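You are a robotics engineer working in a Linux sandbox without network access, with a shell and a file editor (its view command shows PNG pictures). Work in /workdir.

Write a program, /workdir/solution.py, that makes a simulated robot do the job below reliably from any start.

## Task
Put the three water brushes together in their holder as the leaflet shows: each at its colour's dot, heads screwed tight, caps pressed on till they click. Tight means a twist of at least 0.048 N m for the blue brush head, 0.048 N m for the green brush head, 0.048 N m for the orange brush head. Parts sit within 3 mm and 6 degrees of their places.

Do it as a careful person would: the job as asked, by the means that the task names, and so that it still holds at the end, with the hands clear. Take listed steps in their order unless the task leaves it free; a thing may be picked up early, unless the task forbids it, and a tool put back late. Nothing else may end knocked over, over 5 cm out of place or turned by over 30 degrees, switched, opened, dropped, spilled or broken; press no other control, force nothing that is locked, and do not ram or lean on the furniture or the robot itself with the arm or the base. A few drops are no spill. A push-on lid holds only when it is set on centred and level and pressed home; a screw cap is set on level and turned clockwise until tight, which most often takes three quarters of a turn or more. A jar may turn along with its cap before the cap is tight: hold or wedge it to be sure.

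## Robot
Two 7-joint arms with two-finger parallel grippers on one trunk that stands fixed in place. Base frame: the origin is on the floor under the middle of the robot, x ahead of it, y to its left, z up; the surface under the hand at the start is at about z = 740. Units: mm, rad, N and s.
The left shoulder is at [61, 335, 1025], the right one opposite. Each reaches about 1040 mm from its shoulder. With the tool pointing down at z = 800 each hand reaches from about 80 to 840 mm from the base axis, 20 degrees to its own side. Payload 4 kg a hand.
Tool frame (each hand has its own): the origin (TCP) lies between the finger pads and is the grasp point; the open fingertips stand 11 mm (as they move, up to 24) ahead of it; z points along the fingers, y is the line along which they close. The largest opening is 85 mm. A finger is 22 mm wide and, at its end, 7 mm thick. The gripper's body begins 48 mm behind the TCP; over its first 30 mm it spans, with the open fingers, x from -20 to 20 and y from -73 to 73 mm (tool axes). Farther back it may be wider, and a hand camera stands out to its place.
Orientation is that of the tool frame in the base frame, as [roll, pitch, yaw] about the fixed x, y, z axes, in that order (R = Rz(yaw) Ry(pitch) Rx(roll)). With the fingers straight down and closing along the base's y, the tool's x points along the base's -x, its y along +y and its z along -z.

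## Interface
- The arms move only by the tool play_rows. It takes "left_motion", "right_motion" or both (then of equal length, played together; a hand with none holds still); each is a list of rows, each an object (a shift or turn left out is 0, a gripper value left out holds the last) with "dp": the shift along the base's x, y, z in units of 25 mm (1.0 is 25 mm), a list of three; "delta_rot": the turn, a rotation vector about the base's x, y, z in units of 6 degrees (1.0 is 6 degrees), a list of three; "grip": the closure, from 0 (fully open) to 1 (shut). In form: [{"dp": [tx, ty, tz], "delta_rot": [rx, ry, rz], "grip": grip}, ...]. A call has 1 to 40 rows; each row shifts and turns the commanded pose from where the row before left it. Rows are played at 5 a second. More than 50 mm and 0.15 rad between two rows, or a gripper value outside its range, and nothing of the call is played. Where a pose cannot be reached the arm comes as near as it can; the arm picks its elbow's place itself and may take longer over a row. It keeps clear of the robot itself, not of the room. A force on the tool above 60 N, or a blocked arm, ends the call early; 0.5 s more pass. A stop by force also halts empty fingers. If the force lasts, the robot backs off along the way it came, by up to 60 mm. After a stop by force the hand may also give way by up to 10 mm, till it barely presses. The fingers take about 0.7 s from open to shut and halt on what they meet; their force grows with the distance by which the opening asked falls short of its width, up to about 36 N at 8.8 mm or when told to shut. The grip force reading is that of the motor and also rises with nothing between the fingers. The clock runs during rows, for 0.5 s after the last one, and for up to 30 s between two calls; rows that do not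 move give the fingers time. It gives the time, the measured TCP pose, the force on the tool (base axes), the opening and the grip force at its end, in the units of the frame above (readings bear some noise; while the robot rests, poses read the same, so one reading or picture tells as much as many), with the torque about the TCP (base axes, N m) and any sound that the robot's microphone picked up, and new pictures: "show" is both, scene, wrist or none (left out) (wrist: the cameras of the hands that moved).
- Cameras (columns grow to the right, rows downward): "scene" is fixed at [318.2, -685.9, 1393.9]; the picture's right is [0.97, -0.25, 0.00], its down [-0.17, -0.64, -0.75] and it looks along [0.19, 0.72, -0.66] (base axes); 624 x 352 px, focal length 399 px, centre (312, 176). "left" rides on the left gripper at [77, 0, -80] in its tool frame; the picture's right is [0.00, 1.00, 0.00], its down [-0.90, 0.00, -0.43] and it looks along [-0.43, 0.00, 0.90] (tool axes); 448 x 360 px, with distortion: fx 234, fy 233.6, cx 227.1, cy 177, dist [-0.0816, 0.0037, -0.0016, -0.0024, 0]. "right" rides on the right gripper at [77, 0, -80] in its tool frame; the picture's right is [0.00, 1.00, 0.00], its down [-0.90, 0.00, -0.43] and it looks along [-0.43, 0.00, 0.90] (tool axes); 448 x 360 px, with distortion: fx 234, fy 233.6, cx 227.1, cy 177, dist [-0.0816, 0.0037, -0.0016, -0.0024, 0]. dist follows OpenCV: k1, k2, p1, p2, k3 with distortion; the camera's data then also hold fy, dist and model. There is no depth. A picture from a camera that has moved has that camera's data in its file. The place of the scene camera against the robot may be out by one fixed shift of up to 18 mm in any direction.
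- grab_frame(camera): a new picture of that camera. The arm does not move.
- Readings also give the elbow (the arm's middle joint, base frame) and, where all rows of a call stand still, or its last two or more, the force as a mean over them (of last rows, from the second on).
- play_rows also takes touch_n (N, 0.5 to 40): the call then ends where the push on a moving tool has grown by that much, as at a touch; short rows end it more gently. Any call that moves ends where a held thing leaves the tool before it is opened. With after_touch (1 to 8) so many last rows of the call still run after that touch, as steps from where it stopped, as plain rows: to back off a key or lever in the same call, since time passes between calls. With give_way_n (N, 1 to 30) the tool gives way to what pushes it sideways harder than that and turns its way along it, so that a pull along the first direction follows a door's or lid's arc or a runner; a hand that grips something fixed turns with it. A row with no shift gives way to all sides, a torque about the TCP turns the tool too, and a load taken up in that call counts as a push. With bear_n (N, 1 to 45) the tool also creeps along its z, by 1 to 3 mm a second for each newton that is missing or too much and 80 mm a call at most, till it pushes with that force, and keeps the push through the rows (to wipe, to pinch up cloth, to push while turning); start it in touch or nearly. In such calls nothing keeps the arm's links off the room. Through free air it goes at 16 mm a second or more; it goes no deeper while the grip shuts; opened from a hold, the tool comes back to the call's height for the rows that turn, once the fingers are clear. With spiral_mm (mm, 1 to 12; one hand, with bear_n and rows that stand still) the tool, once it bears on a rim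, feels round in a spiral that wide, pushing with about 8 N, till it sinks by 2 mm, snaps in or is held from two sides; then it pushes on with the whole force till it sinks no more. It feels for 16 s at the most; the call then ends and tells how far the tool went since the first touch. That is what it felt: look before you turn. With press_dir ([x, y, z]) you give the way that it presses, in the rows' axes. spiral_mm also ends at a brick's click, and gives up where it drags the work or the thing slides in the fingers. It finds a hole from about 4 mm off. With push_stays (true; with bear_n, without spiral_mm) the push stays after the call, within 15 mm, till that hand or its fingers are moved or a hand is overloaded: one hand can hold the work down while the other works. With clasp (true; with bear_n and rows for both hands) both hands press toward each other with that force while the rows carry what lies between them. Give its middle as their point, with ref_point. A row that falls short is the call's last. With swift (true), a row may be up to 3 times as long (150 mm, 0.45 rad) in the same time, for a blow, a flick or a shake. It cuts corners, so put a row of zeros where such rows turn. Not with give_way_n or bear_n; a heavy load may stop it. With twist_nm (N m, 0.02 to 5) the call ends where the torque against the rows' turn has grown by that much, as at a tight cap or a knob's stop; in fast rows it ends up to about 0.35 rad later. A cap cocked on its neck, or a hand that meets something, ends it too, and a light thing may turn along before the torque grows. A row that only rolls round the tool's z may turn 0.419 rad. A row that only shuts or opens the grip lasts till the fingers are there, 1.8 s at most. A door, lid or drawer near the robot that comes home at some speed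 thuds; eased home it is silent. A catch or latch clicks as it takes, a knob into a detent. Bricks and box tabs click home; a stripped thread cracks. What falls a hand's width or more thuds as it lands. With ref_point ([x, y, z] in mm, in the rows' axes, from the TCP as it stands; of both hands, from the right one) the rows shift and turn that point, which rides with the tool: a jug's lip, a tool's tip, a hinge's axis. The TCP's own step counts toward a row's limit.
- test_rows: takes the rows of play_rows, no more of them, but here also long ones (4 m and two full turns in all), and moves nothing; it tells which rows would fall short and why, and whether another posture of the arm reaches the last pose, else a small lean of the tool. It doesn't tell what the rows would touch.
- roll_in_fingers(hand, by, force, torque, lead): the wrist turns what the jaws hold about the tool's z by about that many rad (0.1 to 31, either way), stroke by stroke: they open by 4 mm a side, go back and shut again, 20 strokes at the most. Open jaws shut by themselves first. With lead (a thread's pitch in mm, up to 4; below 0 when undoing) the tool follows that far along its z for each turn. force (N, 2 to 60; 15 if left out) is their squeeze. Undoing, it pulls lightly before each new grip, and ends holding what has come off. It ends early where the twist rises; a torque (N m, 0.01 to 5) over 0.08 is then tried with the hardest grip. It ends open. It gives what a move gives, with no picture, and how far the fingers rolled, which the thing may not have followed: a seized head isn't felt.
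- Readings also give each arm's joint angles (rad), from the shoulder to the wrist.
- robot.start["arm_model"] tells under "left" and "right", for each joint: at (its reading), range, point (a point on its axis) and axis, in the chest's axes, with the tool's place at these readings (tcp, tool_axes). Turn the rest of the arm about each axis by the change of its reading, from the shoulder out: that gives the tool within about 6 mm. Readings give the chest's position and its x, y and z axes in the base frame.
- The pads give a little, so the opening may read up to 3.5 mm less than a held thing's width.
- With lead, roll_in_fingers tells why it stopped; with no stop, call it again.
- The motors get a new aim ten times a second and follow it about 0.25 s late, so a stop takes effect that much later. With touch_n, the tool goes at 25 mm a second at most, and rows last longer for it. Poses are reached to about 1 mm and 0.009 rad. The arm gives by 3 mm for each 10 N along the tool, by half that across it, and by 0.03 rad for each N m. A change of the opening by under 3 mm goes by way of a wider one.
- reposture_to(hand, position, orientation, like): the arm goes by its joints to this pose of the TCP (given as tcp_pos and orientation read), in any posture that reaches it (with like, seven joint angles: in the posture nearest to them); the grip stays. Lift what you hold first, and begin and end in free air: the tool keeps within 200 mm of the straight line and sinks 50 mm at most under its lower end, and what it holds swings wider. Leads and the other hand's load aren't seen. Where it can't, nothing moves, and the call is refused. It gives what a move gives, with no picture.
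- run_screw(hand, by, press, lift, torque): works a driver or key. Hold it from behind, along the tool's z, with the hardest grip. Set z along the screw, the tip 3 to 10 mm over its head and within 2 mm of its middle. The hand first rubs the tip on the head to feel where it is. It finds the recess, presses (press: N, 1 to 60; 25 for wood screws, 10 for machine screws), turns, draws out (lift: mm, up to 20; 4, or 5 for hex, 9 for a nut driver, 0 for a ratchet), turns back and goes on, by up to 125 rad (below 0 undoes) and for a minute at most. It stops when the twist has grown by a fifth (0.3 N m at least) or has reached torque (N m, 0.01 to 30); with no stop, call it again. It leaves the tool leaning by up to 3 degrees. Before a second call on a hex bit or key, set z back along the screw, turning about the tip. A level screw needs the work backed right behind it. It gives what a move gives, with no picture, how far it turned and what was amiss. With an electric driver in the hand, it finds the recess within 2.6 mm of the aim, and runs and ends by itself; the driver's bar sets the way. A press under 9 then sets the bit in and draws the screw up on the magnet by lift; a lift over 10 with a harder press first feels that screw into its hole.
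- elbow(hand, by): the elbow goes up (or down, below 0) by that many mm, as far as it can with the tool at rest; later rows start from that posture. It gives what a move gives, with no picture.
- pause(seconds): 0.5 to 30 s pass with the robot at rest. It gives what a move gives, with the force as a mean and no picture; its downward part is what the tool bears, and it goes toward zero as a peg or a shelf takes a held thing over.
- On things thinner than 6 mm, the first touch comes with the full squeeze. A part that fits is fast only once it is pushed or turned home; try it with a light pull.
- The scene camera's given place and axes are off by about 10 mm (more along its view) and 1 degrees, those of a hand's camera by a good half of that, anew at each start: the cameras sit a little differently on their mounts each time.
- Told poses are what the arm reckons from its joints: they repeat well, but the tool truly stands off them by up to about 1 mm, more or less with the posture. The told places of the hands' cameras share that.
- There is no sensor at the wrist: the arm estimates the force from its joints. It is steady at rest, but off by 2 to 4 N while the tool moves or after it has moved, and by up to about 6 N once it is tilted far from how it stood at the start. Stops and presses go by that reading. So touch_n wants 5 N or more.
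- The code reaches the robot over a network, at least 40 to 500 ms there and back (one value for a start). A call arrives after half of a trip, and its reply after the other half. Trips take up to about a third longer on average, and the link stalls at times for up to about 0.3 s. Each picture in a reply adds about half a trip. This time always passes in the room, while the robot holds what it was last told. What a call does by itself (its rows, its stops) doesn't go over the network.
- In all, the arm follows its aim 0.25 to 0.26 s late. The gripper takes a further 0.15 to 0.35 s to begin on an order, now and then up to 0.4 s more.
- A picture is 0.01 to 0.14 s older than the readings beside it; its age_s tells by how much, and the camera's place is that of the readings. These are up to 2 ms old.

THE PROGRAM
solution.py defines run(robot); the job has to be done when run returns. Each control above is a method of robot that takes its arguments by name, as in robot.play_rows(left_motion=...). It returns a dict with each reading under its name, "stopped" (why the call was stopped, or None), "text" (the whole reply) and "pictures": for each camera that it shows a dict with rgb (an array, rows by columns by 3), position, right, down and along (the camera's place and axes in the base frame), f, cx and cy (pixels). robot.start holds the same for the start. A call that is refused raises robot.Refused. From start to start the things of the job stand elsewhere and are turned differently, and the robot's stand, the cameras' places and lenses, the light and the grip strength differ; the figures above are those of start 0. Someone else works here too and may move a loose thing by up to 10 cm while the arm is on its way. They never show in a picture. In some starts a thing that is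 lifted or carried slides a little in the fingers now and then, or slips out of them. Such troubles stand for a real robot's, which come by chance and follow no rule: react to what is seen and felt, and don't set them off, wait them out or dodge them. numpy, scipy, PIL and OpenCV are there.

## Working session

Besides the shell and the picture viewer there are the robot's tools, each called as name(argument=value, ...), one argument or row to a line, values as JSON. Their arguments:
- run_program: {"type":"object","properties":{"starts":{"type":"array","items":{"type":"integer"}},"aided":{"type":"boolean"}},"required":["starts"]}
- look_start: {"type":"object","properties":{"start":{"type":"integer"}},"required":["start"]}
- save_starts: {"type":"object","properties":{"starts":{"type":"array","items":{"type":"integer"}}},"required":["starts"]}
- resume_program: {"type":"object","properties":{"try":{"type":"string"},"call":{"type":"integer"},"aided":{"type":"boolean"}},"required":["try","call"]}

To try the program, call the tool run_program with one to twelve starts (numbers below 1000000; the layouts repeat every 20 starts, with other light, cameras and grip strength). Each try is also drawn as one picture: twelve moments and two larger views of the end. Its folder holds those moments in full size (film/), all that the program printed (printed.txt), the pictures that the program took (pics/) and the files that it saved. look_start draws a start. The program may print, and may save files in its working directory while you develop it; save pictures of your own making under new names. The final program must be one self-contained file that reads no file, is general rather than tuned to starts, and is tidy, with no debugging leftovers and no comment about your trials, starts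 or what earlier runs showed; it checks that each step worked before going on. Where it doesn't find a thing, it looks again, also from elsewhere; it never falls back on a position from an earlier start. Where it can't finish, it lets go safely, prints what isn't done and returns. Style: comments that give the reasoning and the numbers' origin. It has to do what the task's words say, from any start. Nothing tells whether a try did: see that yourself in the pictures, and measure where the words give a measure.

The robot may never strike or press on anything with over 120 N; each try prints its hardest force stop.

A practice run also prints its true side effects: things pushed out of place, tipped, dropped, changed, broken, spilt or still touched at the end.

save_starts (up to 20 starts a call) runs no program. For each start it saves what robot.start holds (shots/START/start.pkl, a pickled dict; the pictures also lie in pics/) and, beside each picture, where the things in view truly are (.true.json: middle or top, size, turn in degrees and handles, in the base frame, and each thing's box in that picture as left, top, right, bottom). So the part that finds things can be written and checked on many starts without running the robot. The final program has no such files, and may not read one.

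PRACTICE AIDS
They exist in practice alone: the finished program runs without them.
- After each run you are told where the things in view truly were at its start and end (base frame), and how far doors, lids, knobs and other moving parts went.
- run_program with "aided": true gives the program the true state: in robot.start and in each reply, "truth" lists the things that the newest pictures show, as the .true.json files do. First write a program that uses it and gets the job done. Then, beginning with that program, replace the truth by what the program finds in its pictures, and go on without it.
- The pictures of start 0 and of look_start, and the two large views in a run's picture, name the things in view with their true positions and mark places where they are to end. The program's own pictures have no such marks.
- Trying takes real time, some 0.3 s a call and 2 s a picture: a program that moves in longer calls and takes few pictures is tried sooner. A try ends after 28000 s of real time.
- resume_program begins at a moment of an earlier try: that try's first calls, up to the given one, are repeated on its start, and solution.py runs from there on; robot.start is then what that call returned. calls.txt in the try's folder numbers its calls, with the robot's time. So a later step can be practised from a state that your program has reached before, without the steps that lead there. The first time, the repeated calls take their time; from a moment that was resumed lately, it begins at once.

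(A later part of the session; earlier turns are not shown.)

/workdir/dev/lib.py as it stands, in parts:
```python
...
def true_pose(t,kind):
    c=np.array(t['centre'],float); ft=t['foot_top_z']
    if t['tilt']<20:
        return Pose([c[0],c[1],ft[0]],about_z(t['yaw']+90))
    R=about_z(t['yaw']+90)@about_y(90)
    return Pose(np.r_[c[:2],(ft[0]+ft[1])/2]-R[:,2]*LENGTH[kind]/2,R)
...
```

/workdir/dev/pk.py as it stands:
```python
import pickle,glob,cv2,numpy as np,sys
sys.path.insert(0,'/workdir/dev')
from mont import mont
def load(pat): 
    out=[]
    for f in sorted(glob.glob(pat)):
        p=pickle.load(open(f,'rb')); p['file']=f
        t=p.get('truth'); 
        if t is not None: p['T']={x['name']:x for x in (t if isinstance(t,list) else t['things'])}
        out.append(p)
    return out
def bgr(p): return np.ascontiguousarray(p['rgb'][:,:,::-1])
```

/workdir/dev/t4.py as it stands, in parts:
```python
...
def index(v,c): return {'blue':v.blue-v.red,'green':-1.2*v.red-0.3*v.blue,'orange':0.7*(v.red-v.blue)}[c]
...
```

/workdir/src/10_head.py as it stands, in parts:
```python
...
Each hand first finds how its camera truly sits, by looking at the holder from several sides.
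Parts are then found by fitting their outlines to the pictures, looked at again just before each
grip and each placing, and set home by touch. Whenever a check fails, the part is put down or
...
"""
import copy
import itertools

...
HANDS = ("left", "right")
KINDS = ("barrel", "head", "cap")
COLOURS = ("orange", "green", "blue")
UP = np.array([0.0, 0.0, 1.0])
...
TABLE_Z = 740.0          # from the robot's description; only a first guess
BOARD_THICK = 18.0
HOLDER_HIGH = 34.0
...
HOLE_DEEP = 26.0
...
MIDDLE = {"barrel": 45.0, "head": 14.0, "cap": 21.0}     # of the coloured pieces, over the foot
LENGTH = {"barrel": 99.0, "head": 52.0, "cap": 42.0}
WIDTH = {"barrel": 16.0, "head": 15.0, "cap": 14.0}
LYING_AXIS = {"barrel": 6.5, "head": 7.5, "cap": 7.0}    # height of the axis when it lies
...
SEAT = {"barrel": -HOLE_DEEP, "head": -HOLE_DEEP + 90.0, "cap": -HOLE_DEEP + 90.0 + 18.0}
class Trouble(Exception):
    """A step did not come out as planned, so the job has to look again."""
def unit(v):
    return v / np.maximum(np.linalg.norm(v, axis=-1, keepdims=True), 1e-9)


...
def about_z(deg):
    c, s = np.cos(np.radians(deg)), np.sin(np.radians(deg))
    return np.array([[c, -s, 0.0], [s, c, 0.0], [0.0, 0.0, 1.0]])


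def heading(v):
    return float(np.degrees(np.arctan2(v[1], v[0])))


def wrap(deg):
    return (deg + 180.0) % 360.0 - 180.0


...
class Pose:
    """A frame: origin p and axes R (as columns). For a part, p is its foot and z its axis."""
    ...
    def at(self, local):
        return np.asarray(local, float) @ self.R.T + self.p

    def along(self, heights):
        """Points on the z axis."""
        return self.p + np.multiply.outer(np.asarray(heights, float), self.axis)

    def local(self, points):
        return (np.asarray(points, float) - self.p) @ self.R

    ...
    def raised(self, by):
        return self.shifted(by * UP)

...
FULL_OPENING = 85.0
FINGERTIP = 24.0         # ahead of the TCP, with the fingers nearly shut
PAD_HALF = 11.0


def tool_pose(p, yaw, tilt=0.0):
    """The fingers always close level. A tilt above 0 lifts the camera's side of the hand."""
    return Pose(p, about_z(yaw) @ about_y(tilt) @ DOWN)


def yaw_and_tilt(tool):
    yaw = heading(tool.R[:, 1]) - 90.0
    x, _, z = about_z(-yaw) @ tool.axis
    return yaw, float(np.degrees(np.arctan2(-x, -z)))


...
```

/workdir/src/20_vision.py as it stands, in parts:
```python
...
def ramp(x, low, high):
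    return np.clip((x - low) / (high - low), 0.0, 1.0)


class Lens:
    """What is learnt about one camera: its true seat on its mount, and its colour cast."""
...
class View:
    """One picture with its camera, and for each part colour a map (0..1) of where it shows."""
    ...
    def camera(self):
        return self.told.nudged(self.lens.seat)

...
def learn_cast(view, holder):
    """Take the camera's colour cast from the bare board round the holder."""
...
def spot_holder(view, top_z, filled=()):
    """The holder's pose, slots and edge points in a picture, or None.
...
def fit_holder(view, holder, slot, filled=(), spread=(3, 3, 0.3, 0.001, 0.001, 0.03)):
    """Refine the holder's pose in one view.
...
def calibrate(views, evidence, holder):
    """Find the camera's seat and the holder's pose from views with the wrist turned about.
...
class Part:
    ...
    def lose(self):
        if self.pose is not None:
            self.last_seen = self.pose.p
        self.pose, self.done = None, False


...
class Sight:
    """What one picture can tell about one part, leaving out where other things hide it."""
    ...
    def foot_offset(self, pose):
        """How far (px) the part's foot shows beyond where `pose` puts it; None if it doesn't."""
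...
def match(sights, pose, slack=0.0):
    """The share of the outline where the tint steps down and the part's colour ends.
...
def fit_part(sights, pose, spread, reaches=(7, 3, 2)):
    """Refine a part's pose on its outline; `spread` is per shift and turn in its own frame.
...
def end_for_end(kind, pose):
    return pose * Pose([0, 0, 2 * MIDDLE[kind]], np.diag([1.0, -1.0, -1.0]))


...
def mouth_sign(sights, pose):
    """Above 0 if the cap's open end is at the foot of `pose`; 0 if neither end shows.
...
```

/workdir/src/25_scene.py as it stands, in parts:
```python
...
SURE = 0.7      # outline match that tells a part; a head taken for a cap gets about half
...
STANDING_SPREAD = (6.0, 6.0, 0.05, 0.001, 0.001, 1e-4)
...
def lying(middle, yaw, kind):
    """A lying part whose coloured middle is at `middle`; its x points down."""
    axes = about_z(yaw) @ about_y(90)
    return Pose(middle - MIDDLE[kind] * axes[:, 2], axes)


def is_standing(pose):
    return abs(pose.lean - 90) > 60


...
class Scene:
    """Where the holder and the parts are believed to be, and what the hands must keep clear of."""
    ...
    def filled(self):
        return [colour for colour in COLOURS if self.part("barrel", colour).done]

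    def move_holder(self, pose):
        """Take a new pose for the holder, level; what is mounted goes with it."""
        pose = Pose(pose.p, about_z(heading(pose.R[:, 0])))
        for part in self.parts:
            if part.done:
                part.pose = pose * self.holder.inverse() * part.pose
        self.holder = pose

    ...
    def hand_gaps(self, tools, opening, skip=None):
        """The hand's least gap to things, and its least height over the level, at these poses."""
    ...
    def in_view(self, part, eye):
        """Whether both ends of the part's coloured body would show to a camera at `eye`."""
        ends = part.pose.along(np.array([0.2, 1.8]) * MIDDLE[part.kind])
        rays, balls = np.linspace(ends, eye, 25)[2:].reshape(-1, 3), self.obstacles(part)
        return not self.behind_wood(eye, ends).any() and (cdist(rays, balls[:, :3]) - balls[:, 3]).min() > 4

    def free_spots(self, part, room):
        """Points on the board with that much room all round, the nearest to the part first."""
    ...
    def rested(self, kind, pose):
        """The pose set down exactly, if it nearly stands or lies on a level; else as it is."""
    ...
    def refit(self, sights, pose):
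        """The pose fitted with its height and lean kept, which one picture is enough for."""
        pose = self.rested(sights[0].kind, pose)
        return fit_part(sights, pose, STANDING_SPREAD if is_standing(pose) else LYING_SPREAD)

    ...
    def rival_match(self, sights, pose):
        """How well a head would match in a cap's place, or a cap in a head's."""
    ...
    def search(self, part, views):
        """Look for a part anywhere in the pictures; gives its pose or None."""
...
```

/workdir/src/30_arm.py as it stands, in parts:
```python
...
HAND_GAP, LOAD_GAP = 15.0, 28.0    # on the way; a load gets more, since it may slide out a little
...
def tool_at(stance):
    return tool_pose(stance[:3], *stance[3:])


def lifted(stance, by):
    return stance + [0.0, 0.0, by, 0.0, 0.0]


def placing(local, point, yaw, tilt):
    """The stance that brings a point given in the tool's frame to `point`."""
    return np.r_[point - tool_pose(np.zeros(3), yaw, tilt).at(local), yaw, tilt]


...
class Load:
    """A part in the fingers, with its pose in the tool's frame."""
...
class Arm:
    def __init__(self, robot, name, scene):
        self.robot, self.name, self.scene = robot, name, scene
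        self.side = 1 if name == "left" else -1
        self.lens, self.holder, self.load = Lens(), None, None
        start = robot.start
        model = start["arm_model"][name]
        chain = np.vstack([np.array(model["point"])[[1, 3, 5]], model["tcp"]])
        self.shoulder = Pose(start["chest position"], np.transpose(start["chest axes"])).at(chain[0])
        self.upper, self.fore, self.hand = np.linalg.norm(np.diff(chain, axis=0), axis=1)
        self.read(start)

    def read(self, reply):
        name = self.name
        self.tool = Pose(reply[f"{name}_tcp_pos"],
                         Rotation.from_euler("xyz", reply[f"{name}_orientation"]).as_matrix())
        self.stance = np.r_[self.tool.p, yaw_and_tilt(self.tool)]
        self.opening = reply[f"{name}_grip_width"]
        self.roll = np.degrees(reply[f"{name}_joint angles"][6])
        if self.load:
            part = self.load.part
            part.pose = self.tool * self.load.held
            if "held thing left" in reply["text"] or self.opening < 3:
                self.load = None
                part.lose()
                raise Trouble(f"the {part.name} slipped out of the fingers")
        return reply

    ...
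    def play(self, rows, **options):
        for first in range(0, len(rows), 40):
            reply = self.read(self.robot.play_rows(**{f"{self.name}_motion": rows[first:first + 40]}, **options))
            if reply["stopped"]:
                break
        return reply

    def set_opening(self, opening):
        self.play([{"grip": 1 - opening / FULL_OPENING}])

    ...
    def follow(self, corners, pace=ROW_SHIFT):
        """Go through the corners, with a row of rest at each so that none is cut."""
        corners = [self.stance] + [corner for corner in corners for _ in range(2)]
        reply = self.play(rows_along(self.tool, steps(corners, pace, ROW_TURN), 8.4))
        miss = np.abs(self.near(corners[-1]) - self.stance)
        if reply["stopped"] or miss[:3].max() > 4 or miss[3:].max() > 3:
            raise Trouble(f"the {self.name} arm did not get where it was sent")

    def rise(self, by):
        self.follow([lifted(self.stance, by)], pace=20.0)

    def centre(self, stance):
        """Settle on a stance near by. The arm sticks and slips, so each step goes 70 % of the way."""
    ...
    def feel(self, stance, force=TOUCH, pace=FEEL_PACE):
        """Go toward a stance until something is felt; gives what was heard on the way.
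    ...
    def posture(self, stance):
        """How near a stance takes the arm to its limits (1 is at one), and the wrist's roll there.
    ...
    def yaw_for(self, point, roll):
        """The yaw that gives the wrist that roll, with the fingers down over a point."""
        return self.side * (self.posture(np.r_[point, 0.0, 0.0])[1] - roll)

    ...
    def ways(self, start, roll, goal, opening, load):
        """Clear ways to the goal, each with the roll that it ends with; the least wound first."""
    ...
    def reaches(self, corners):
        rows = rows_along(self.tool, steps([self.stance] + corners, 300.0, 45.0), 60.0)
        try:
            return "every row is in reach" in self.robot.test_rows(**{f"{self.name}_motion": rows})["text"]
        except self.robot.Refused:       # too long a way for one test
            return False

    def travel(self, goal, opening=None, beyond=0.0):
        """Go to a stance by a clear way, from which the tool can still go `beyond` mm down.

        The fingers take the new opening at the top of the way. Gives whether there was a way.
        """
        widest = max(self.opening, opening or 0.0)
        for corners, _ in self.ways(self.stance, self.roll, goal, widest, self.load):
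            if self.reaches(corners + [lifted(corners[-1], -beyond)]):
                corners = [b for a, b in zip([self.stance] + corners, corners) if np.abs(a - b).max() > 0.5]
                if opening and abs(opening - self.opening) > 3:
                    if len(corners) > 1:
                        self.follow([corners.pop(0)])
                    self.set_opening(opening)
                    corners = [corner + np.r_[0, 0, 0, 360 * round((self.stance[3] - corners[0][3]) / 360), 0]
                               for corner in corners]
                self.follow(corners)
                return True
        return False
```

```bash
cd /workdir && python3 - <<'E'
s=open('src/30_arm.py').read()
s=s.replace('''        self.upper, self.fore, self.hand = np.linalg.norm(np.diff(chain, axis=0), axis=1)
        self.read(start)
''','''        self.upper, self.fore, self.hand = np.linalg.norm(np.diff(chain, axis=0), axis=1)
        self.stance = np.zeros(5)
        self.read(start)
''')
s=s.replace("self.stance = np.r_[self.tool.p, yaw_and_tilt(self.tool)]","self.stance = self.near(np.r_[self.tool.p, yaw_and_tilt(self.tool)])")
s=s.replace('''        miss = np.abs(self.near(corners[-1]) - self.stance)
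''','''        self.stance[3] += 360.0 * round((corners[-1][3] - self.stance[3]) / 360.0)
        miss = np.abs(corners[-1] - self.stance)
''')
a=s.index("                corners = [b for a, b in zip(")
s=s[:a]+'''                corners = [b for a, b in zip([self.stance] + corners, corners) if np.abs(a - b).max() > 0.5]
                if opening and abs(opening - self.opening) > 3:
                    if corners and np.allclose(corners[0][:2], self.stance[:2]):
                        self.follow([corners.pop(0)])
                    self.set_opening(opening)
                if corners:
                    self.follow(corners)
                return True
        return False

    def unwind(self):
        """Go back to the posture of the start, from which every turn of the wrist is open again."""
        start, name = self.robot.start, self.name
        self.rise(max(0.0, start[f"{name}_tcp_pos"][2] - self.stance[2]))
        self.read(self.robot.reposture_to(hand=name, position=start[f"{name}_tcp_pos"],
                                          orientation=start[f"{name}_orientation"],
                                          like=start[f"{name}_joint angles"]))
'''
open('src/30_arm.py','w').write(s)
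E
cat > src/40_plan.py <<'E'


# ---------------------------------------------------------------------------- plans

HOVER = 65.0              # over the grip, for the look before the fingers go down
OPENINGS = (30.0, 22.0)   # the narrow one is for crowded places
# From above, the TCP goes this far over the foot: the fingertips then end 5 and 8 mm short of it.
TOP_GRIP = {"head": 29.0, "cap": 32.0}
# A lying part is taken at a slant, so that a quarter turn of the wrist can stand it up. The pads
# meet it this far from its middle toward the hand, which leaves its foot free.
SLANTS, SLANT_GRIP = (60.0, 50.0, 40.0, 30.0), {"barrel": 14.0, "head": 2.0, "cap": 5.0}
MOST_TILT = 62.0          # beyond it the camera's stalk or the plug comes down to the board
TIP_ROOM = 2.0            # between the fingertips and what the part lies on
# What a part is put on reaches this far over its seat: hole's rim, barrel's neck, head's bristles.
ENTRY = {"barrel": HOLE_DEEP, "head": 9.0, "cap": 34.0}
# A part that cannot be mounted as it is gripped is stood up, or else laid down more handily.
DETOUR = {"mount": 0.0, "stand": 3.0, "lay": 6.0}

Plan = collections.namedtuple("Plan", "cost arm grip opening purpose goal")


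def grip_stance(kind, pose, yaw, tilt):
    """Where the tool goes to take a part with about that yaw and that tilt."""
    if is_standing(pose) and tilt == 0:
        return np.r_[pose.along(TOP_GRIP[kind]), yaw, 0.0]
    if not is_standing(pose):
        yaw += wrap(2 * (heading(pose.axis) - yaw)) / 2
    tool = tool_pose(np.zeros(3), yaw, tilt)
    lengthwise = tool.axis @ pose.axis
    across = unit(tool.axis - lengthwise * pose.axis)
    # At a slant, one corner of the fingertip leads; it reaches as far past the axis as it can.
    leading = PAD_HALF * np.sign(tool.R[:, 0] @ across) if tilt else 0.0
    height = MIDDLE[kind] - (SLANT_GRIP[kind] * np.sign(lengthwise) if tilt else 0.0)
    return placing([leading, 0.0, FINGERTIP], pose.along(height) + (LYING_AXIS[kind] - TIP_ROOM) * across, yaw, tilt)


def grips(kind, pose):
    """The stances in which a part might be taken."""
    if not is_standing(pose):
        yaw = heading(pose.axis)
        turns = [(yaw, tilt) for tilt in SLANTS] + [(yaw, 0.0), (yaw + 180.0, 0.0)]
    elif kind == "barrel" or pose.lean > 90:
        turns = [(yaw, -40.0) for yaw in range(0, 360, 30)]
    else:
        turns = [(yaw, 0.0) for yaw in range(0, 360, 15)]
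    return [grip_stance(kind, pose, yaw, tilt) for yaw, tilt in turns]


def stance_cost(arm, stance, opening, part):
    """The arm's strain plus a charge for a tight fit; infinite if the stance will not do."""
    strain = arm.posture(stance)[0]
    if strain > 1:
        return np.inf
    gap, height = arm.scene.hand_gaps([tool_at(stance)], opening, part)
    if gap < 1.0 or height < TIP_ROOM - 1:
        return np.inf
    return max(strain, 0.3) + 1.5 * ramp(-gap, -10.0, 0.0)


def grip_cost(arm, part, grip):
    """The cost of a grip with the opening that suits it; one that the camera cannot watch is dear."""
    cost, opening = min((stance_cost(arm, grip, opening, part) + 0.05 * (OPENINGS[0] - opening), opening)
                        for opening in OPENINGS)
    if np.isfinite(cost):
        eye = tool_at(grip).at(CAMERA)
        cost += sum(not arm.scene.in_view(part, eye + rise * UP) for rise in (0.0, HOVER))
    return cost, opening


def mounts(arm, load):
    """Stances that put the load on its seat, each with its cost."""
    part, tilt = load.part, load.upright_tilt
    seat = arm.scene.seat(part.kind, part.colour)
    if part.kind == "barrel":            # the hole is oblong, like the barrel
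        yaws = heading(seat.R[:, 0]) + np.array([0.0, 180.0]) if abs(tilt) < MOST_TILT else []
    else:                                # screwing needs the wrist near the middle of its range
        rolls = range(-45, 46, 15) if part.kind == "head" else range(-120, 121, 20)
        yaws = [arm.yaw_for(seat.p, roll) for roll in rolls] if abs(tilt) < 2 else []
    for yaw in yaws:
        goal = placing(load.held.p, seat.p, yaw, tilt)
        yield stance_cost(arm, lifted(goal, ENTRY[part.kind] * (part.kind != "barrel")), OPENINGS[0], part), goal


def stands(arm, load):
    """The same for standing the load on a free spot of the board."""
    if load.part.kind != "barrel" and abs(load.upright_tilt) < MOST_TILT:
        for rank, spot in enumerate(arm.scene.free_spots(load.part, 35.0)[:4]):
            for yaw in range(0, 360, 30):
                goal = placing(load.held.p, spot, yaw, load.upright_tilt)
                yield stance_cost(arm, goal, OPENINGS[0], load.part) + 0.1 * rank, goal


def lays(arm, load, arms):
    """The same for laying it down; the cost includes that of the slanted grip that is to follow."""
    part, kind = load.part, load.part.kind
    tilt = min(wrap(load.upright_tilt + np.array([90.0, -90.0])), key=abs)
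    for rank, spot in enumerate(arm.scene.free_spots(part, LENGTH[kind] / 2 + 20.0)[:6]):
        for yaw in range(0, 360, 30):
            goal = placing(load.held.along(MIDDLE[kind]), spot + LYING_AXIS[kind] * UP, yaw, tilt)
            cost = stance_cost(arm, goal, OPENINGS[0], part) + 0.1 * rank
            if np.isfinite(cost) and abs(tilt) < MOST_TILT:
                pose = tool_at(goal) * load.held
                grip = grip_stance(kind, pose, heading(pose.axis), SLANTS[1])
                yield cost + min(stance_cost(other, grip, OPENINGS[0], part) for other in arms), goal


def goals(arm, load, purpose, arms, yaw):
    """The best stances for a purpose, with their costs; less turning from `yaw` is a little better."""
    found = {"mount": lambda: mounts(arm, load), "stand": lambda: stands(arm, load),
             "lay": lambda: lays(arm, load, arms)}[purpose]()
    found = [(cost + abs(wrap(goal[3] - yaw)) / 900, goal) for cost, goal in found if np.isfinite(cost)]
    return sorted(found, key=lambda entry: entry[0])[:3]


def plans(part, arms, busy):
    """Ways to bring a part nearer to its seat, the best first; the busy arm is preferred."""
    options = []
    for arm, grip in itertools.product(arms, grips(part.kind, part.pose)):
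        cost, opening = grip_cost(arm, part, grip)
        cost += 0.3 * (arm is not busy) + abs(wrap(grip[3] - arm.stance[3])) / 900
        if np.isfinite(cost):
            options.append((cost, arm, grip, opening))
    options = sorted(options, key=lambda option: option[0])
    options = [option for arm in arms for option in [o for o in options if o[1] is arm][:6]]
    for purpose in DETOUR:
        found = [Plan(cost + more, arm, grip, opening, purpose, goal) for cost, arm, grip, opening in options
                 for more, goal in goals(arm, Load(part, tool_at(grip)), purpose, arms, grip[3])[:2]]
        yield from sorted(found, key=lambda plan: plan.cost)


def plan_works(plan, part):
    """Whether the arm itself agrees that it can go through the whole plan from where it is."""
    arm, load = plan.arm, Load(part, tool_at(plan.grip))
    for there, roll in arm.ways(arm.stance, arm.roll, lifted(plan.grip, HOVER), max(arm.opening, plan.opening), None):
        grip = lifted(there[-1], -HOVER)
        for onward, _ in arm.ways(grip, roll, plan.goal, WIDTH[part.kind], load):
            if arm.reaches(there + [grip] + onward):
                return True
    return False
E
cat > src/50_job.py <<'E'


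# ---------------------------------------------------------------------------- the job

# Wrist roll, tilt and distance of the views that show how a camera sits: rolling tells its
# sideways place on the hand, tilting its place along the fingers. The last three are spares.
CALIBRATION = ((140, -30, 160), (140, 10, 200), (60, 0, 160), (-30, 0, 190), (-120, -20, 170),
               (-70, 0, 200), (20, 10, 200), (100, -15, 180))
# Spots (in the holder's frame) to look at when searching; a view spans about 400 x 250 mm.
SEARCH_SPOTS = [(x, y) for x in (-110.0, 50.0) for y in (-540.0, -350.0, -190.0, 0.0, 190.0, 350.0, 500.0)]
FIRST_LOOK = {"barrel": (-30.0, 250.0), "head": (-30.0, -270.0), "cap": (-30.0, -270.0)}
# How far over its seat a part's foot is first felt when it has gone in, and by how much that may
# differ: a head's thread begins 3 mm below the neck's rim, a cap stops 1.5 mm short of its snap.
FELT_AT = {"barrel": (0.0, 4.0), "head": (6.0, 1.7), "cap": (1.5, 3.0)}
# Aims along and across the camera's view; one picture tells the place along it less well.
AIMS = ((0.0, 0.0), (1.6, 0.0), (-1.6, 0.0), (0.0, 1.5), (0.0, -1.5), (3.2, 0.0), (-3.2, 0.0))
TIGHT_NM = 0.1            # twice the 0.048 N m that is asked for
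THREAD_PITCH = 2.0
HOLE_PLAY = 13.0          # degrees that a barrel turns in its hole before it wedges
TRIES = 10                # for each part


class Job:
    def __init__(self, robot):
        self.robot, self.scene = robot, Scene()
        self.arms = [Arm(robot, name, self.scene) for name in HANDS]
        self.busy = None         # the arm at work; the other one is parked
        self.views = []          # pictures taken since anything was last seen to move
        self.unfound = set()     # parts that a whole search did not turn up

    # ------------------------------------------------------------------------ getting ready

    def find_holder(self):
        """A first pose of the holder, from the start's pictures or else from high over the table."""
        def pictures():
            yield from (self.robot.start["pictures"][name] for name in (*HANDS, "scene"))
            for arm, (x, y) in itertools.product(self.arms, ((400.0, 180.0), (560.0, 180.0), (480.0, 380.0))):
                arm.follow([arm.near(np.array([x, arm.side * y, 1080.0, arm.side * 20.0, 0.0]))])
                yield from (self.robot.grab_frame(camera=name)["pictures"][name] for name in (arm.name, "scene"))

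        for picture in pictures():
            found = spot_holder(View(picture, Lens(), None, None), TABLE_Z + BOARD_THICK + HOLDER_HIGH)
            if found:
                self.scene.slot = found[1]
                return self.scene.move_holder(found[0])
        raise Trouble("the holder was not found")

    def park(self, arm):
        """High and to its own side, where the other arm has the whole board free."""
        y = np.clip(self.scene.holder.p[1] + arm.side * 470.0, -500.0, 500.0)
        point = np.array([380.0, y, self.scene.holder.p[2] + 260.0])
        rolls = np.clip(arm.roll, -110.0, 110.0), 0.0
        if not any(arm.travel(np.r_[point, arm.yaw_for(point, roll), 0.0]) for roll in rolls):
            raise Trouble(f"the {arm.name} arm found no way out")

    def use(self, arm):
        """Each arm reckons its place up to 1 mm off, so each goes by its own view of the holder."""
        if arm is not self.busy:
            self.park(next(other for other in self.arms if other is not arm))
            self.busy = arm
            if arm.holder is not None:
                self.scene.move_holder(arm.holder)

    def peer(self, arm, point, yaw, tilt, far):
        """A view of the point from that far, a little above the picture's middle; or None."""
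        stance = placing([15.0, 0.0, far + CAMERA[2]], point, yaw, tilt)
        if arm.posture(stance)[0] < 1:
            gap, height = self.scene.hand_gaps([tool_at(stance)], FULL_OPENING)
            if gap > HAND_GAP and height > 30 and arm.travel(stance, FULL_OPENING):
                return arm.look()
        return None

    def learn_camera(self, arm):
        self.use(arm)
        holder, sense = self.scene.holder, np.sign(arm.roll) or 1.0
        views, evidence = [], []
        for roll, tilt, far in CALIBRATION:
            view = self.peer(arm, holder.p, arm.yaw_for(holder.p, sense * roll), tilt, far)
            found = view and spot_holder(view, holder.p[2])
            if found and not views:
                learn_cast(view, found[0])
                found = spot_holder(view, holder.p[2])
            if found:
                views.append(view)
                evidence.append(found[2])
            if len(views) >= 5:
                fitted, worst = calibrate(views, evidence, holder)
                if worst < 1.5:
                    self.scene.move_holder(fitted)
                    arm.holder = self.scene.holder
                    return
        raise Trouble(f"the {arm.name} camera's views of the holder do not agree")

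    # ------------------------------------------------------------------------ finding parts

    def missing(self):
        return [part for part in self.scene.parts if part.pose is None and part not in self.unfound]

    def recognise(self, parts):
        for part in parts:
            if part.pose is None and self.views:
                part.pose = self.scene.search(part, self.views[-4:])

    def look(self, arm):
        """A view; loose parts near by that it shows to be gone are forgotten, and sought in it."""
        view = arm.look()
        gone = [part for part in self.scene.parts
                if part.pose is not None and not part.done and not (arm.load and arm.load.part is part)
                and np.linalg.norm(part.pose.p - view.camera.p) < 300
                and Sight(self.scene, view, part).has(part.pose) is False]
        for part in gone:
            part.lose()
        if gone:
            self.views = [view]
            self.recognise(gone)
        return view

    def find(self, parts):
        """Look over the table, outward from where the parts should be, until all are found.

        Two views from different sides come first, since one may mistake standing for lying.
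        """
        holder, first = self.scene.holder, parts[0]
        near = np.array(FIRST_LOOK[first.kind] if first.last_seen is None else holder.local(first.last_seen)[:2])
        near = np.clip(near, (-200.0, -560.0), (100.0, 500.0))
        spots = sorted(SEARCH_SPOTS, key=lambda s: np.linalg.norm(s - near) + 150.0 * (s[1] * near[1] < 0))
        for count, (x, y) in enumerate([near] + spots + spots):
            point = holder.at([x, y, -HOLDER_HIGH])
            arm = self.busy if abs(y) < 120 else self.arms[0 if y > 0 else 1]
            if arm.holder is None:
                continue
            self.use(arm)
            # The wrist swings to and fro between the views, so that each comes from a new side.
            rolls = (np.sign(arm.roll) or 1.0) * np.array([60, 130, 0] if abs(arm.roll) > 95 else [130, 60, 0])
            for roll in rolls * (1 if count <= len(spots) else -1):
                view = self.peer(arm, point, arm.yaw_for(point, roll), -12.0, 250.0)
                if view:
                    self.views.append(view)
                    break
            if count > 0:
                self.recognise(parts)
            if all(part.pose is not None for part in parts):
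                return
        self.unfound.update(part for part in parts if part.pose is None)

    def check_mouth(self, cap):
        """Look along a lying cap from both ends to see which one is open."""
        middle, yaw = cap.pose.along(MIDDLE["cap"]), heading(cap.pose.axis)
        self.use(min(self.arms, key=lambda arm: np.linalg.norm(arm.shoulder - middle) + 150 * (arm is not self.busy)))
        views = []
        for end in (0.0, 180.0):
            for aside, tilt in itertools.product((0.0, 25.0, -25.0), (-25.0, -12.0)):
                view = self.peer(self.busy, middle, yaw + end + aside, tilt, 170.0)
                if view:
                    views.append(view)
                    self.confirm(cap, view)
                    break
        if mouth_sign([Sight(self.scene, view, cap) for view in views], cap.pose) < 0:
            cap.pose = end_for_end("cap", cap.pose)

    def confirm(self, part, view):
        """Refine a loose part's pose in a close view, or find that it is not there."""
        if part.pose is not None:
            sights = [Sight(self.scene, view, part)]
            pose = self.scene.refit(sights, part.pose)
            if match(sights, pose) > max(SURE - 0.1, self.scene.rival_match(sights, pose) - 0.05):
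                part.pose = pose
                return
        part.lose()
        self.views = [view]
        raise Trouble(f"the {part.name} is not where it was")

    # ------------------------------------------------------------------------ handling parts

    def take(self, plan, part):
        arm, kind = plan.arm, part.kind
        if not arm.travel(lifted(plan.grip, HOVER), plan.opening, beyond=HOVER):
            raise Trouble(f"no way to the {part.name} was found")

        def grip_after_a_look():
            before = part.pose
            self.confirm(part, self.look(arm))
            grip = arm.near(grip_stance(kind, part.pose, *plan.grip[3:]))
            if (np.linalg.norm(part.pose.p - before.p) > 8
                    or self.scene.hand_gaps([tool_at(grip)], plan.opening, part)[0] < 0):
                raise Trouble(f"the way to the {part.name} has changed")
            return grip

        grip = grip_after_a_look()
        arm.centre(lifted(grip, HOVER))
        arm.feel(lifted(grip, 4.0), pace=5.0)
        grip = grip_after_a_look()
        arm.feel(grip)
        if arm.stance[2] > grip[2] + 2.5:
            raise Trouble(f"the fingers met something beside the {part.name}")
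        arm.centre(np.r_[grip[:2], arm.stance[2], grip[3:]])
        arm.set_opening(0.0)
        # The pads give, so that a part may read up to 3.5 mm narrower than it is.
        if not -3.5 < arm.opening - WIDTH[kind] < 1.5:
            arm.set_opening(plan.opening)
            raise Trouble(f"the fingers did not close on the {part.name}")
        arm.load = load = Load(part, arm.tool)
        part.pose, self.views = arm.tool * load.held, []
        load.width, load.foot_offset = arm.opening, Sight(self.scene, arm.look(), part).foot_offset(part.pose)

    def check_load(self, arm):
        """A view that shows the load still sitting as it was taken; the foot is seen to 1.5 px."""
        view, load = self.look(arm), arm.load
        offset = Sight(self.scene, view, load.part).foot_offset(load.part.pose)
        if offset is None or abs(offset - (load.foot_offset or 0.0)) > 2.5 or abs(arm.opening - load.width) > 1:
            raise Trouble(f"the {load.part.name} has slid in the fingers")
        return view

    def let_go(self, arm):
        part, arm.load = arm.load.part, None
        arm.set_opening(OPENINGS[0])
        self.views = []
        return part

    def put_down(self, arm, purposes):
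        """Set the load on a free spot by touch, from high enough for one that has slid."""
        for purpose in purposes:
            for _, goal in goals(arm, arm.load, purpose, self.arms, arm.stance[3]):
                if arm.travel(lifted(goal, 30.0), beyond=35.0):
                    arm.feel(lifted(goal, -5.0))
                    part = self.let_go(arm)
                    part.pose = self.scene.rested(part.kind, tool_at(goal) * Load(part, arm.tool).held)
                    return
        raise Trouble(f"no place was found to put the {arm.load.part.name} down")

    def seat_in_view(self, part, view):
        """The part's seat, with its place taken afresh from the holder or the part below."""
        scene = self.scene
        if part.kind == "barrel":
            holder, _, shares = fit_holder(view, scene.holder, scene.slot, scene.filled(),
                                           (3, 3, 0.5, 0.001, 0.001, 0.03))
            if (shares > 0.5).sum() < 2:
                raise Trouble("the holder is not where it was")
            return holder * Pose([0.0, scene.slot[part.colour], SEAT["barrel"]])
        below = scene.part(KINDS[KINDS.index(part.kind) - 1], part.colour)
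        sights = [Sight(scene, view, below)]
        pose = fit_part(sights, scene.seat(below.kind, below.colour), STANDING_SPREAD)
        if match(sights, pose) < 0.5:
            raise Trouble(f"the {below.name} is not where it was put")
        return pose.raised(SEAT[part.kind] - SEAT[below.kind])

    def mount(self, arm):
        load, part, kind = arm.load, arm.load.part, arm.load.part.kind
        over = ENTRY[kind] + LOAD_GAP + 2.0
        goal = next((goal for _, goal in goals(arm, load, "mount", self.arms, arm.stance[3])
                     if arm.travel(lifted(goal, over), beyond=over)), None)
        if goal is None:
            raise Trouble(f"no way to the seat of the {part.name} was found")
        seat = self.seat_in_view(part, self.check_load(arm))
        felt_at, leeway = FELT_AT[kind]
        for aim in AIMS:
            goal = placing(load.held.p, seat.p + about_z(goal[3]) @ [*aim, 0.0], *goal[3:])
            arm.centre(lifted(goal, max(arm.stance[2] - goal[2], ENTRY[kind] + 5.0)))
            arm.feel(lifted(goal, ENTRY[kind] + 5.0), pace=5.0)
            arm.centre(np.r_[goal[:2], arm.stance[2], goal[3:]])
            heard = arm.feel(lifted(goal, felt_at - leeway - 2.0))
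            if abs(part.pose.p[2] - seat.p[2] - felt_at) < leeway:
                break
            arm.rise(goal[2] + ENTRY[kind] + 8.0 - arm.stance[2])
            self.check_load(arm)
        else:
            raise Trouble(f"the {part.name} does not go onto its seat")
        if kind == "head":
            self.screw(arm)
        elif kind == "cap":
            self.press(arm, heard)
        else:
            self.let_go(arm)
        part.pose, part.done = seat, True
        arm.rise(ENTRY[kind] + 15.0)
        if Sight(self.scene, arm.look(), part).has(seat) is False:
            part.lose()
            raise Trouble(f"the {part.name} did not stay on its seat")

    def screw(self, arm):
        """Screw the head tight. The barrel turns along until it wedges, so it is turned back."""
        part, arm.load = arm.load.part, None
        rolled = 0.0
        for _ in range(3):
            reply = arm.read(self.robot.roll_in_fingers(hand=arm.name, by=22.0, force=15.0, torque=TIGHT_NM,
                                                        lead=THREAD_PITCH))
            rolled += reply["fingers rolled"]
            arm.set_opening(WIDTH["head"] - 5.0)
            if "rose to the torque" in reply["text"]:
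                break
        else:
            raise Trouble(f"the {part.name} does not get tight")
        arm.follow([arm.stance + [0.0, 0.0, 0.0, HOLE_PLAY, 0.0]])
        arm.set_opening(OPENINGS[0])

    def press(self, arm, heard):
        """Press the cap until it is heard to click; that takes about 10 N."""
        for force in (18.0, 25.0, 32.0):
            if not heard:
                heard = arm.play([{}] * 8, bear_n=force).get("heard", "")
        if not heard:
            raise Trouble(f"the {arm.load.part.name} does not click")
        self.let_go(arm)

    def recover(self):
        """After trouble: put down what is held, and bring the open fingers up from the work."""
        arm = self.busy
        if arm.load:
            self.put_down(arm, ("stand", "lay"))
        elif arm.opening < OPENINGS[1] - 2:
            arm.set_opening(OPENINGS[1])

    def advance(self, part):
        """One step that brings the part nearer to its seat."""
        if self.missing():
            self.find(self.missing())
        if part.pose is None:
            raise Trouble(f"the {part.name} was not found")
        if part.kind == "cap" and not is_standing(part.pose):
            self.check_mouth(part)
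        for plan in itertools.islice(plans(part, self.arms, self.busy), 40):
            self.use(plan.arm)
            if plan_works(plan, part):
                self.take(plan, part)
                return self.mount(plan.arm) if plan.purpose == "mount" else self.put_down(plan.arm, [plan.purpose])
        self.busy.unwind()
        raise Trouble(f"no grip on the {part.name} was found")

    def fit(self, part):
        for _ in range(TRIES):
            if part.done or part in self.unfound:
                return
            try:
                self.recover()
                self.advance(part)
            except (Trouble, self.robot.Refused) as trouble:
                print(f"Trying again: {trouble}.")

    def run(self):
        self.find_holder()
        for arm, kinds in zip(self.arms, (KINDS[:1], KINDS[1:])):
            self.learn_camera(arm)
            self.find([part for part in self.scene.parts if part.kind in kinds])
        for kind, colour in itertools.product(KINDS, COLOURS):
            if kind == "barrel" or self.scene.part(KINDS[KINDS.index(kind) - 1], colour).done:
                self.fit(self.scene.part(kind, colour))
        self.park(self.busy)


def run(robot):
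    job = Job(robot)
    try:
        job.run()
    except (Trouble, robot.Refused) as trouble:
        print(f"Stopped: {trouble}.")
    undone = [part.name for part in job.scene.parts if not part.done]
    print(f"Not done: {', '.join(undone)}." if undone else "All three brushes are put together.")
E
python3 - <<'E'
s=open('/workdir/src/10_head.py').read()
s=s.replace("import copy\n","import collections\nimport copy\n").replace("PAD_HALF = 11.0\n","PAD_HALF = 11.0\nCAMERA = (77.0, 0.0, -80.0)\n")
open('/workdir/src/10_head.py','w').write(s)
s=open('/workdir/src/25_scene.py').read()
open('/workdir/src/25_scene.py','w').write(s)
E
cat > dev/hook.py <<'E'


# ============================ dev hook
import pickle as _pk, functools as _ft, traceback as _tb, builtins as _bi
np.set_printoptions(suppress=True,precision=1,linewidth=250)
_log=open('log.txt','w'); _S={'t':0,'T':{},'n':0,'d':0}
def L(*a): _bi.print('%6.1f'%_S['t'],' '*_S['d'],*a,file=_log,flush=True)
def print(*a): L('PRINT',*a); _bi.print('%.0f'%_S['t'],*a)
def _tp(part):
    t=_S['T'].get(f'{part.colour} brush {part.kind}')
    return None if t is None else (t['centre'],t['yaw'],t['tilt'],t['foot_top_z'][0])
def _est(part):
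    P=part.pose
    return None if P is None else (P.along(LENGTH[part.kind]/2).round(1).tolist(),round(heading(P.axis)) if P.lean>1 else 0,round(P.lean,1))
def _f(a):
    if isinstance(a,Part): return a.name
    if isinstance(a,Arm): return a.name
    if isinstance(a,Plan): return f'Plan({a.cost:.2f} {a.arm.name} {a.grip} {a.opening} {a.purpose} {a.goal})'
    if isinstance(a,View): return f'v{getattr(a,"n",0)}'
    if isinstance(a,Pose): return f'P{a.p}'
    if isinstance(a,(list,tuple)): return '['+','.join(map(_f,a))+']'
    return str(a)
def _wrap(cls,name,after=None,before=True):
    fn=getattr(cls,name)
    @_ft.wraps(fn)
    def w(self,*a,**k):
        if before: L(name,getattr(self,'name',''),*map(_f,a),k or '')
        _S['d']+=1
        try: r=fn(self,*a,**k)
        except Exception as e:
            if not isinstance(e,Trouble): L(_tb.format_exc())
            raise
        finally: _S['d']-=1
        if after: after(self,r,*a)
        return r
    setattr(cls,name,w)
_read=Arm.read
def _r(self,reply):
    _S['t']=reply['clock']; n=self.name
    ex=[l[:150] for l in reply['text'].split('\n') if l and not l.startswith(('clock','left_','right_','chest','left joints allow','right joints allow'))]
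    try: return _read(self,reply)
    finally: L('.',n[0],self.stance,'w',self.opening,'F',reply[n+'_contact_force'],'j',np.degrees(reply[n+'_joint angles']).round().astype(int).tolist(),'el',np.round(reply[n+'_elbow']).astype(int).tolist(),*ex)
Arm.read=_r
def _look(self):
    r=self.robot.grab_frame(camera=self.name); p=r['pictures'][self.name]
    v=View(p,self.lens,self.tool,self.opening); _S['n']+=1; v.n=_S['n']
    if 'truth' in r: _S['T']={t['name']:t for t in r['truth']}
    sc=self.scene
    _pk.dump(dict(p,cam=self.name,tcp=self.tool.p,R=self.tool.R,width=self.opening,truth=r.get('truth'),seat=self.lens.seat,cast=self.lens.cast,
        holder=(sc.holder.p,sc.holder.R),parts=[(q.pose and (q.pose.p,q.pose.R),q.done) for q in sc.parts]),open('v%03d.pkl'%v.n,'wb'))
    L('LOOK',v.n,*(['load',self.load.part.name,_est(self.load.part),'true',_tp(self.load.part)] if self.load else []))
    return v
Arm.look=_look
for _n in ('find','take','mount','put_down','screw','check_mouth','park','advance'):
    if hasattr(Job,_n): _wrap(Job,_n)
_wrap(Job,'learn_camera',lambda j,r,a:L('CAL',a.name,a.lens.seat*[1,1,1,57,57,57],j.scene.holder.p,round(heading(j.scene.holder.R[:,0]),2),_S['T'].get('brush holder',{}).get('centre')))
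def _conf(j,r,part,view):
    s=[Sight(j.scene,view,part)]; L('CONF',part.name,_est(part),_tp(part),'m %.2f r %.2f'%(match(s,part.pose),j.scene.rival_match(s,part.pose)))
_wrap(Job,'confirm',_conf,False)
_wrap(Job,'seat_in_view',lambda j,r,part,*a:L('SEAT',part.name,r.p,'nominal',j.scene.seat(part.kind,part.colour).p,'true',_tp(j.scene.part('barrel',part.colour))),False)
_wrap(Scene,'search',lambda s,r,part,views:L('SEARCH',part.name,_f(views),r and (r.along(LENGTH[part.kind]/2),round(r.lean),'%.2f'%match([Sight(s,v,part) for v in views],r)),_tp(part)),False)
_wrap(Sight,'foot_offset',lambda s,r,*a:L('FOOT',r and round(r,2)),False)
_wrap(Arm,'reaches',lambda s,r,c:None if r else L('NOREACH',_f(c)),False)
_wrap(Arm,'feel',lambda s,r,*a:s.load and L('FELT',s.load.part.name,'foot over seat %.1f'%(s.load.part.pose.p[2]-s.scene.seat(s.load.part.kind,s.load.part.colour).p[2]),r))
E
cat > dev/build.sh <<'E'
#!/bin/bash
cd /workdir
cat src/10_head.py > solution.py; printf '\n\n' >> solution.py; cat src/[2-9]*.py >> solution.py
[ "$1" = final ] || cat dev/hook.py >> solution.py
python3 -c "import ast;ast.parse(open('/workdir/solution.py').read())" && wc -l solution.py
E
chmod +x dev/build.sh; dev/build.sh; python3 -m pyflakes solution.py 2>&1 | head
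```

```text
1643 solution.py
python3.13: No module named pyflakes
```

```bash
cd /workdir && cat > dev/t6.py <<'E'
exec(open('/workdir/dev/lib.py').read())
for f in sorted(glob.glob('/workdir/src/[3-9]*.py')): exec(compile(open(f).read(),f,'exec'))
import json
np.set_printoptions(precision=0)
class Fake:
    class Refused(Exception): pass
    def test_rows(s,**k): return {'text':'every row is in reach'}
def layout(s):
    r=Fake(); r.start=pickle.load(open(f'shots/{s}/start.pkl','rb')); T={}
    for f in glob.glob(f'shots/{s}/pics/*.true.json'):
        t=json.load(open(f)); t=t if isinstance(t,list) else t['things']
        for x in t: T[x['name']]=x
    j=Job(r); sc=j.scene; sc.holder=Pose(np.array(T['brush holder']['centre'])+[0,0,17]); sc.slot=dict(zip(COLOURS,SLOTS))
    for p in sc.parts:
        t=T.get(f'{p.colour} brush {p.kind}')
        if t: p.pose=sc.rested(p.kind,true_pose(t,p.kind))
    return j
if __name__=='__main__':
  for s in range(20):
    j=layout(s); sc=j.scene; o=[]; t0=time.time()
    for p in sc.parts:
        if p.pose is None: o.append('?'); continue
        busy=j.arms[p.kind!='barrel']
        pl=next(plans(p,j.arms,busy),None)
        o.append('NONE' if pl is None else f"{pl.arm.name[0]}{pl.purpose[0]}{pl.cost:.1f}/{pl.grip[4]:.0f}"+('n' if pl.opening<30 else '')+('' if plan_works(pl,p) else '!'))
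        p.pose=sc.seat(p.kind,p.colour); p.done=True
    print(s,sc.holder.p[:2],*o,round(time.time()-t0,1))
E
python3 dev/t6.py
```

```text
0 [535. -30.] lm0.8/30 lm0.9/30 lm0.8/30 rm0.7/0 rm2.7/0 rm0.7/0 rm0.6/0 rm0.7/0 rm0.7/0 1.7
1 [485. -80.] lm0.7/30 lm0.8/30 lm0.7/30 rm0.9/0 rm0.7/0 rm0.7/0 rm0.7/0 rm0.8/0 rm0.6/0 1.7
2 [535. -30.] lm0.8/30 lm0.9/30 lm0.8/30 rm0.7/0 rm0.7/0 rm0.7/0 rm0.6/0 rm0.6/0 rm0.7/0 1.7
3 [485.  20.] lm0.7/30 lm0.9/30 lm1.0/40 rm0.7/0 rm0.7/0 rm0.7/0 rm0.6/0 rm0.6/0 rm0.6/0 1.8
4 [435.  70.] lm0.7/30 lm1.2/40 lm2.2/40 lm1.0/0 rm0.7/0 lm1.0/0 rm0.7/0 rm0.6/0 rm0.6/0 2.0
5 [435. -30.] lm0.7/30 lm0.8/30 lm0.7/30 rm1.1/0 rm0.7/0 rm0.7/0 rm0.6/0 NONE rm0.6/0 1.7
6 [485. -30.] lm0.7/30 lm0.8/30 lm0.8/30 rm0.7/0 rm0.7/0 rm0.7/0 rm0.6/0 rm0.7/0 rm1.6/0 1.6
7 [535. -30.] lm0.8/30 lm0.9/30 lm0.8/30 rm0.7/0 NONE rm0.7/0 rm0.8/0 rm0.6/0 rm0.6/0 1.6
8 [485. -80.] lm0.7/30 lm0.8/30 lm0.7/30 rm0.7/0 NONE rm0.9/0 rm0.6/0 rm0.6/0 rm0.6/0 1.7
9 [485.  70.] lm1.5/40 lm1.1/30 lm1.5/40 rm0.7/0 rm0.7/0 rm1.0/0 rm0.6/0 rm0.6/0 rm1.8/0 2.3
10 [435. 120.] lm1.1/40 lm2.3/40 lm2.2/40 rm0.7/0 rm0.7/0 rm1.0/0 rm0.6/0 rm0.6/0 rm0.9/0 2.2
11 [435. 120.] lm1.1/40 lm2.3/40 lm2.2/40 rm0.7/0 rm0.7/0 rm0.9/0 rm0.6/0 rm0.6/0 rm0.9/0 2.3
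12 [535.  70.] lm0.9/30 lm0.9/30 lm1.3/40 rm0.7/0 rm0.8/0 rm1.1/0 rm0.7/0 rm0.8/0 rm1.1/0 2.0
13 [485. -30.] lm0.7/30 lm0.8/30 lm0.8/30 rm0.7/0 rm0.8/0 rm0.7/0 rm0.9/0 rs0.7/50 rm0.6/0 1.9
14 [535. -80.] lm0.8/30 lm0.9/30 lm0.8/30 rm0.7/0 rm0.7/0 rs0.8/60 rm0.6/0 rm0.6/0 rm0.6/0 1.6
15 [585. -80.] lm1.2/30 lm1.0/30 lm1.0/30 rm0.7/0 rm0.7/0 rm0.7/0 rm0.7/0 rm2.0/0n rm0.7/0 1.5
16 [535.  70.] lm0.9/30 lm0.9/30 lm1.3/40 rm0.7/0 rm0.8/0 rm1.1/0 rm0.6/0 rm0.8/0 lm1.1/0 1.8
17 [535. 120.] lm0.9/30 lm1.3/40 lm1.6/40 rm0.7/0 lm1.0/0 rm1.3/0 NONE rm1.1/0 lm1.4/0 2.0
18 [435. -30.] lm0.7/30 lm0.8/30 lm0.7/30 rm0.7/0 rm0.7/0 rm1.0/0 rm0.8/0 rm0.6/0 rm0.6/0 1.9
19 [535. -80.] lm0.8/30 lm0.9/30 lm0.8/30 rm0.7/0 rm0.7/0 rm0.7/0 rm0.6/0 rm0.6/0 rm0.6/0 1.7
```

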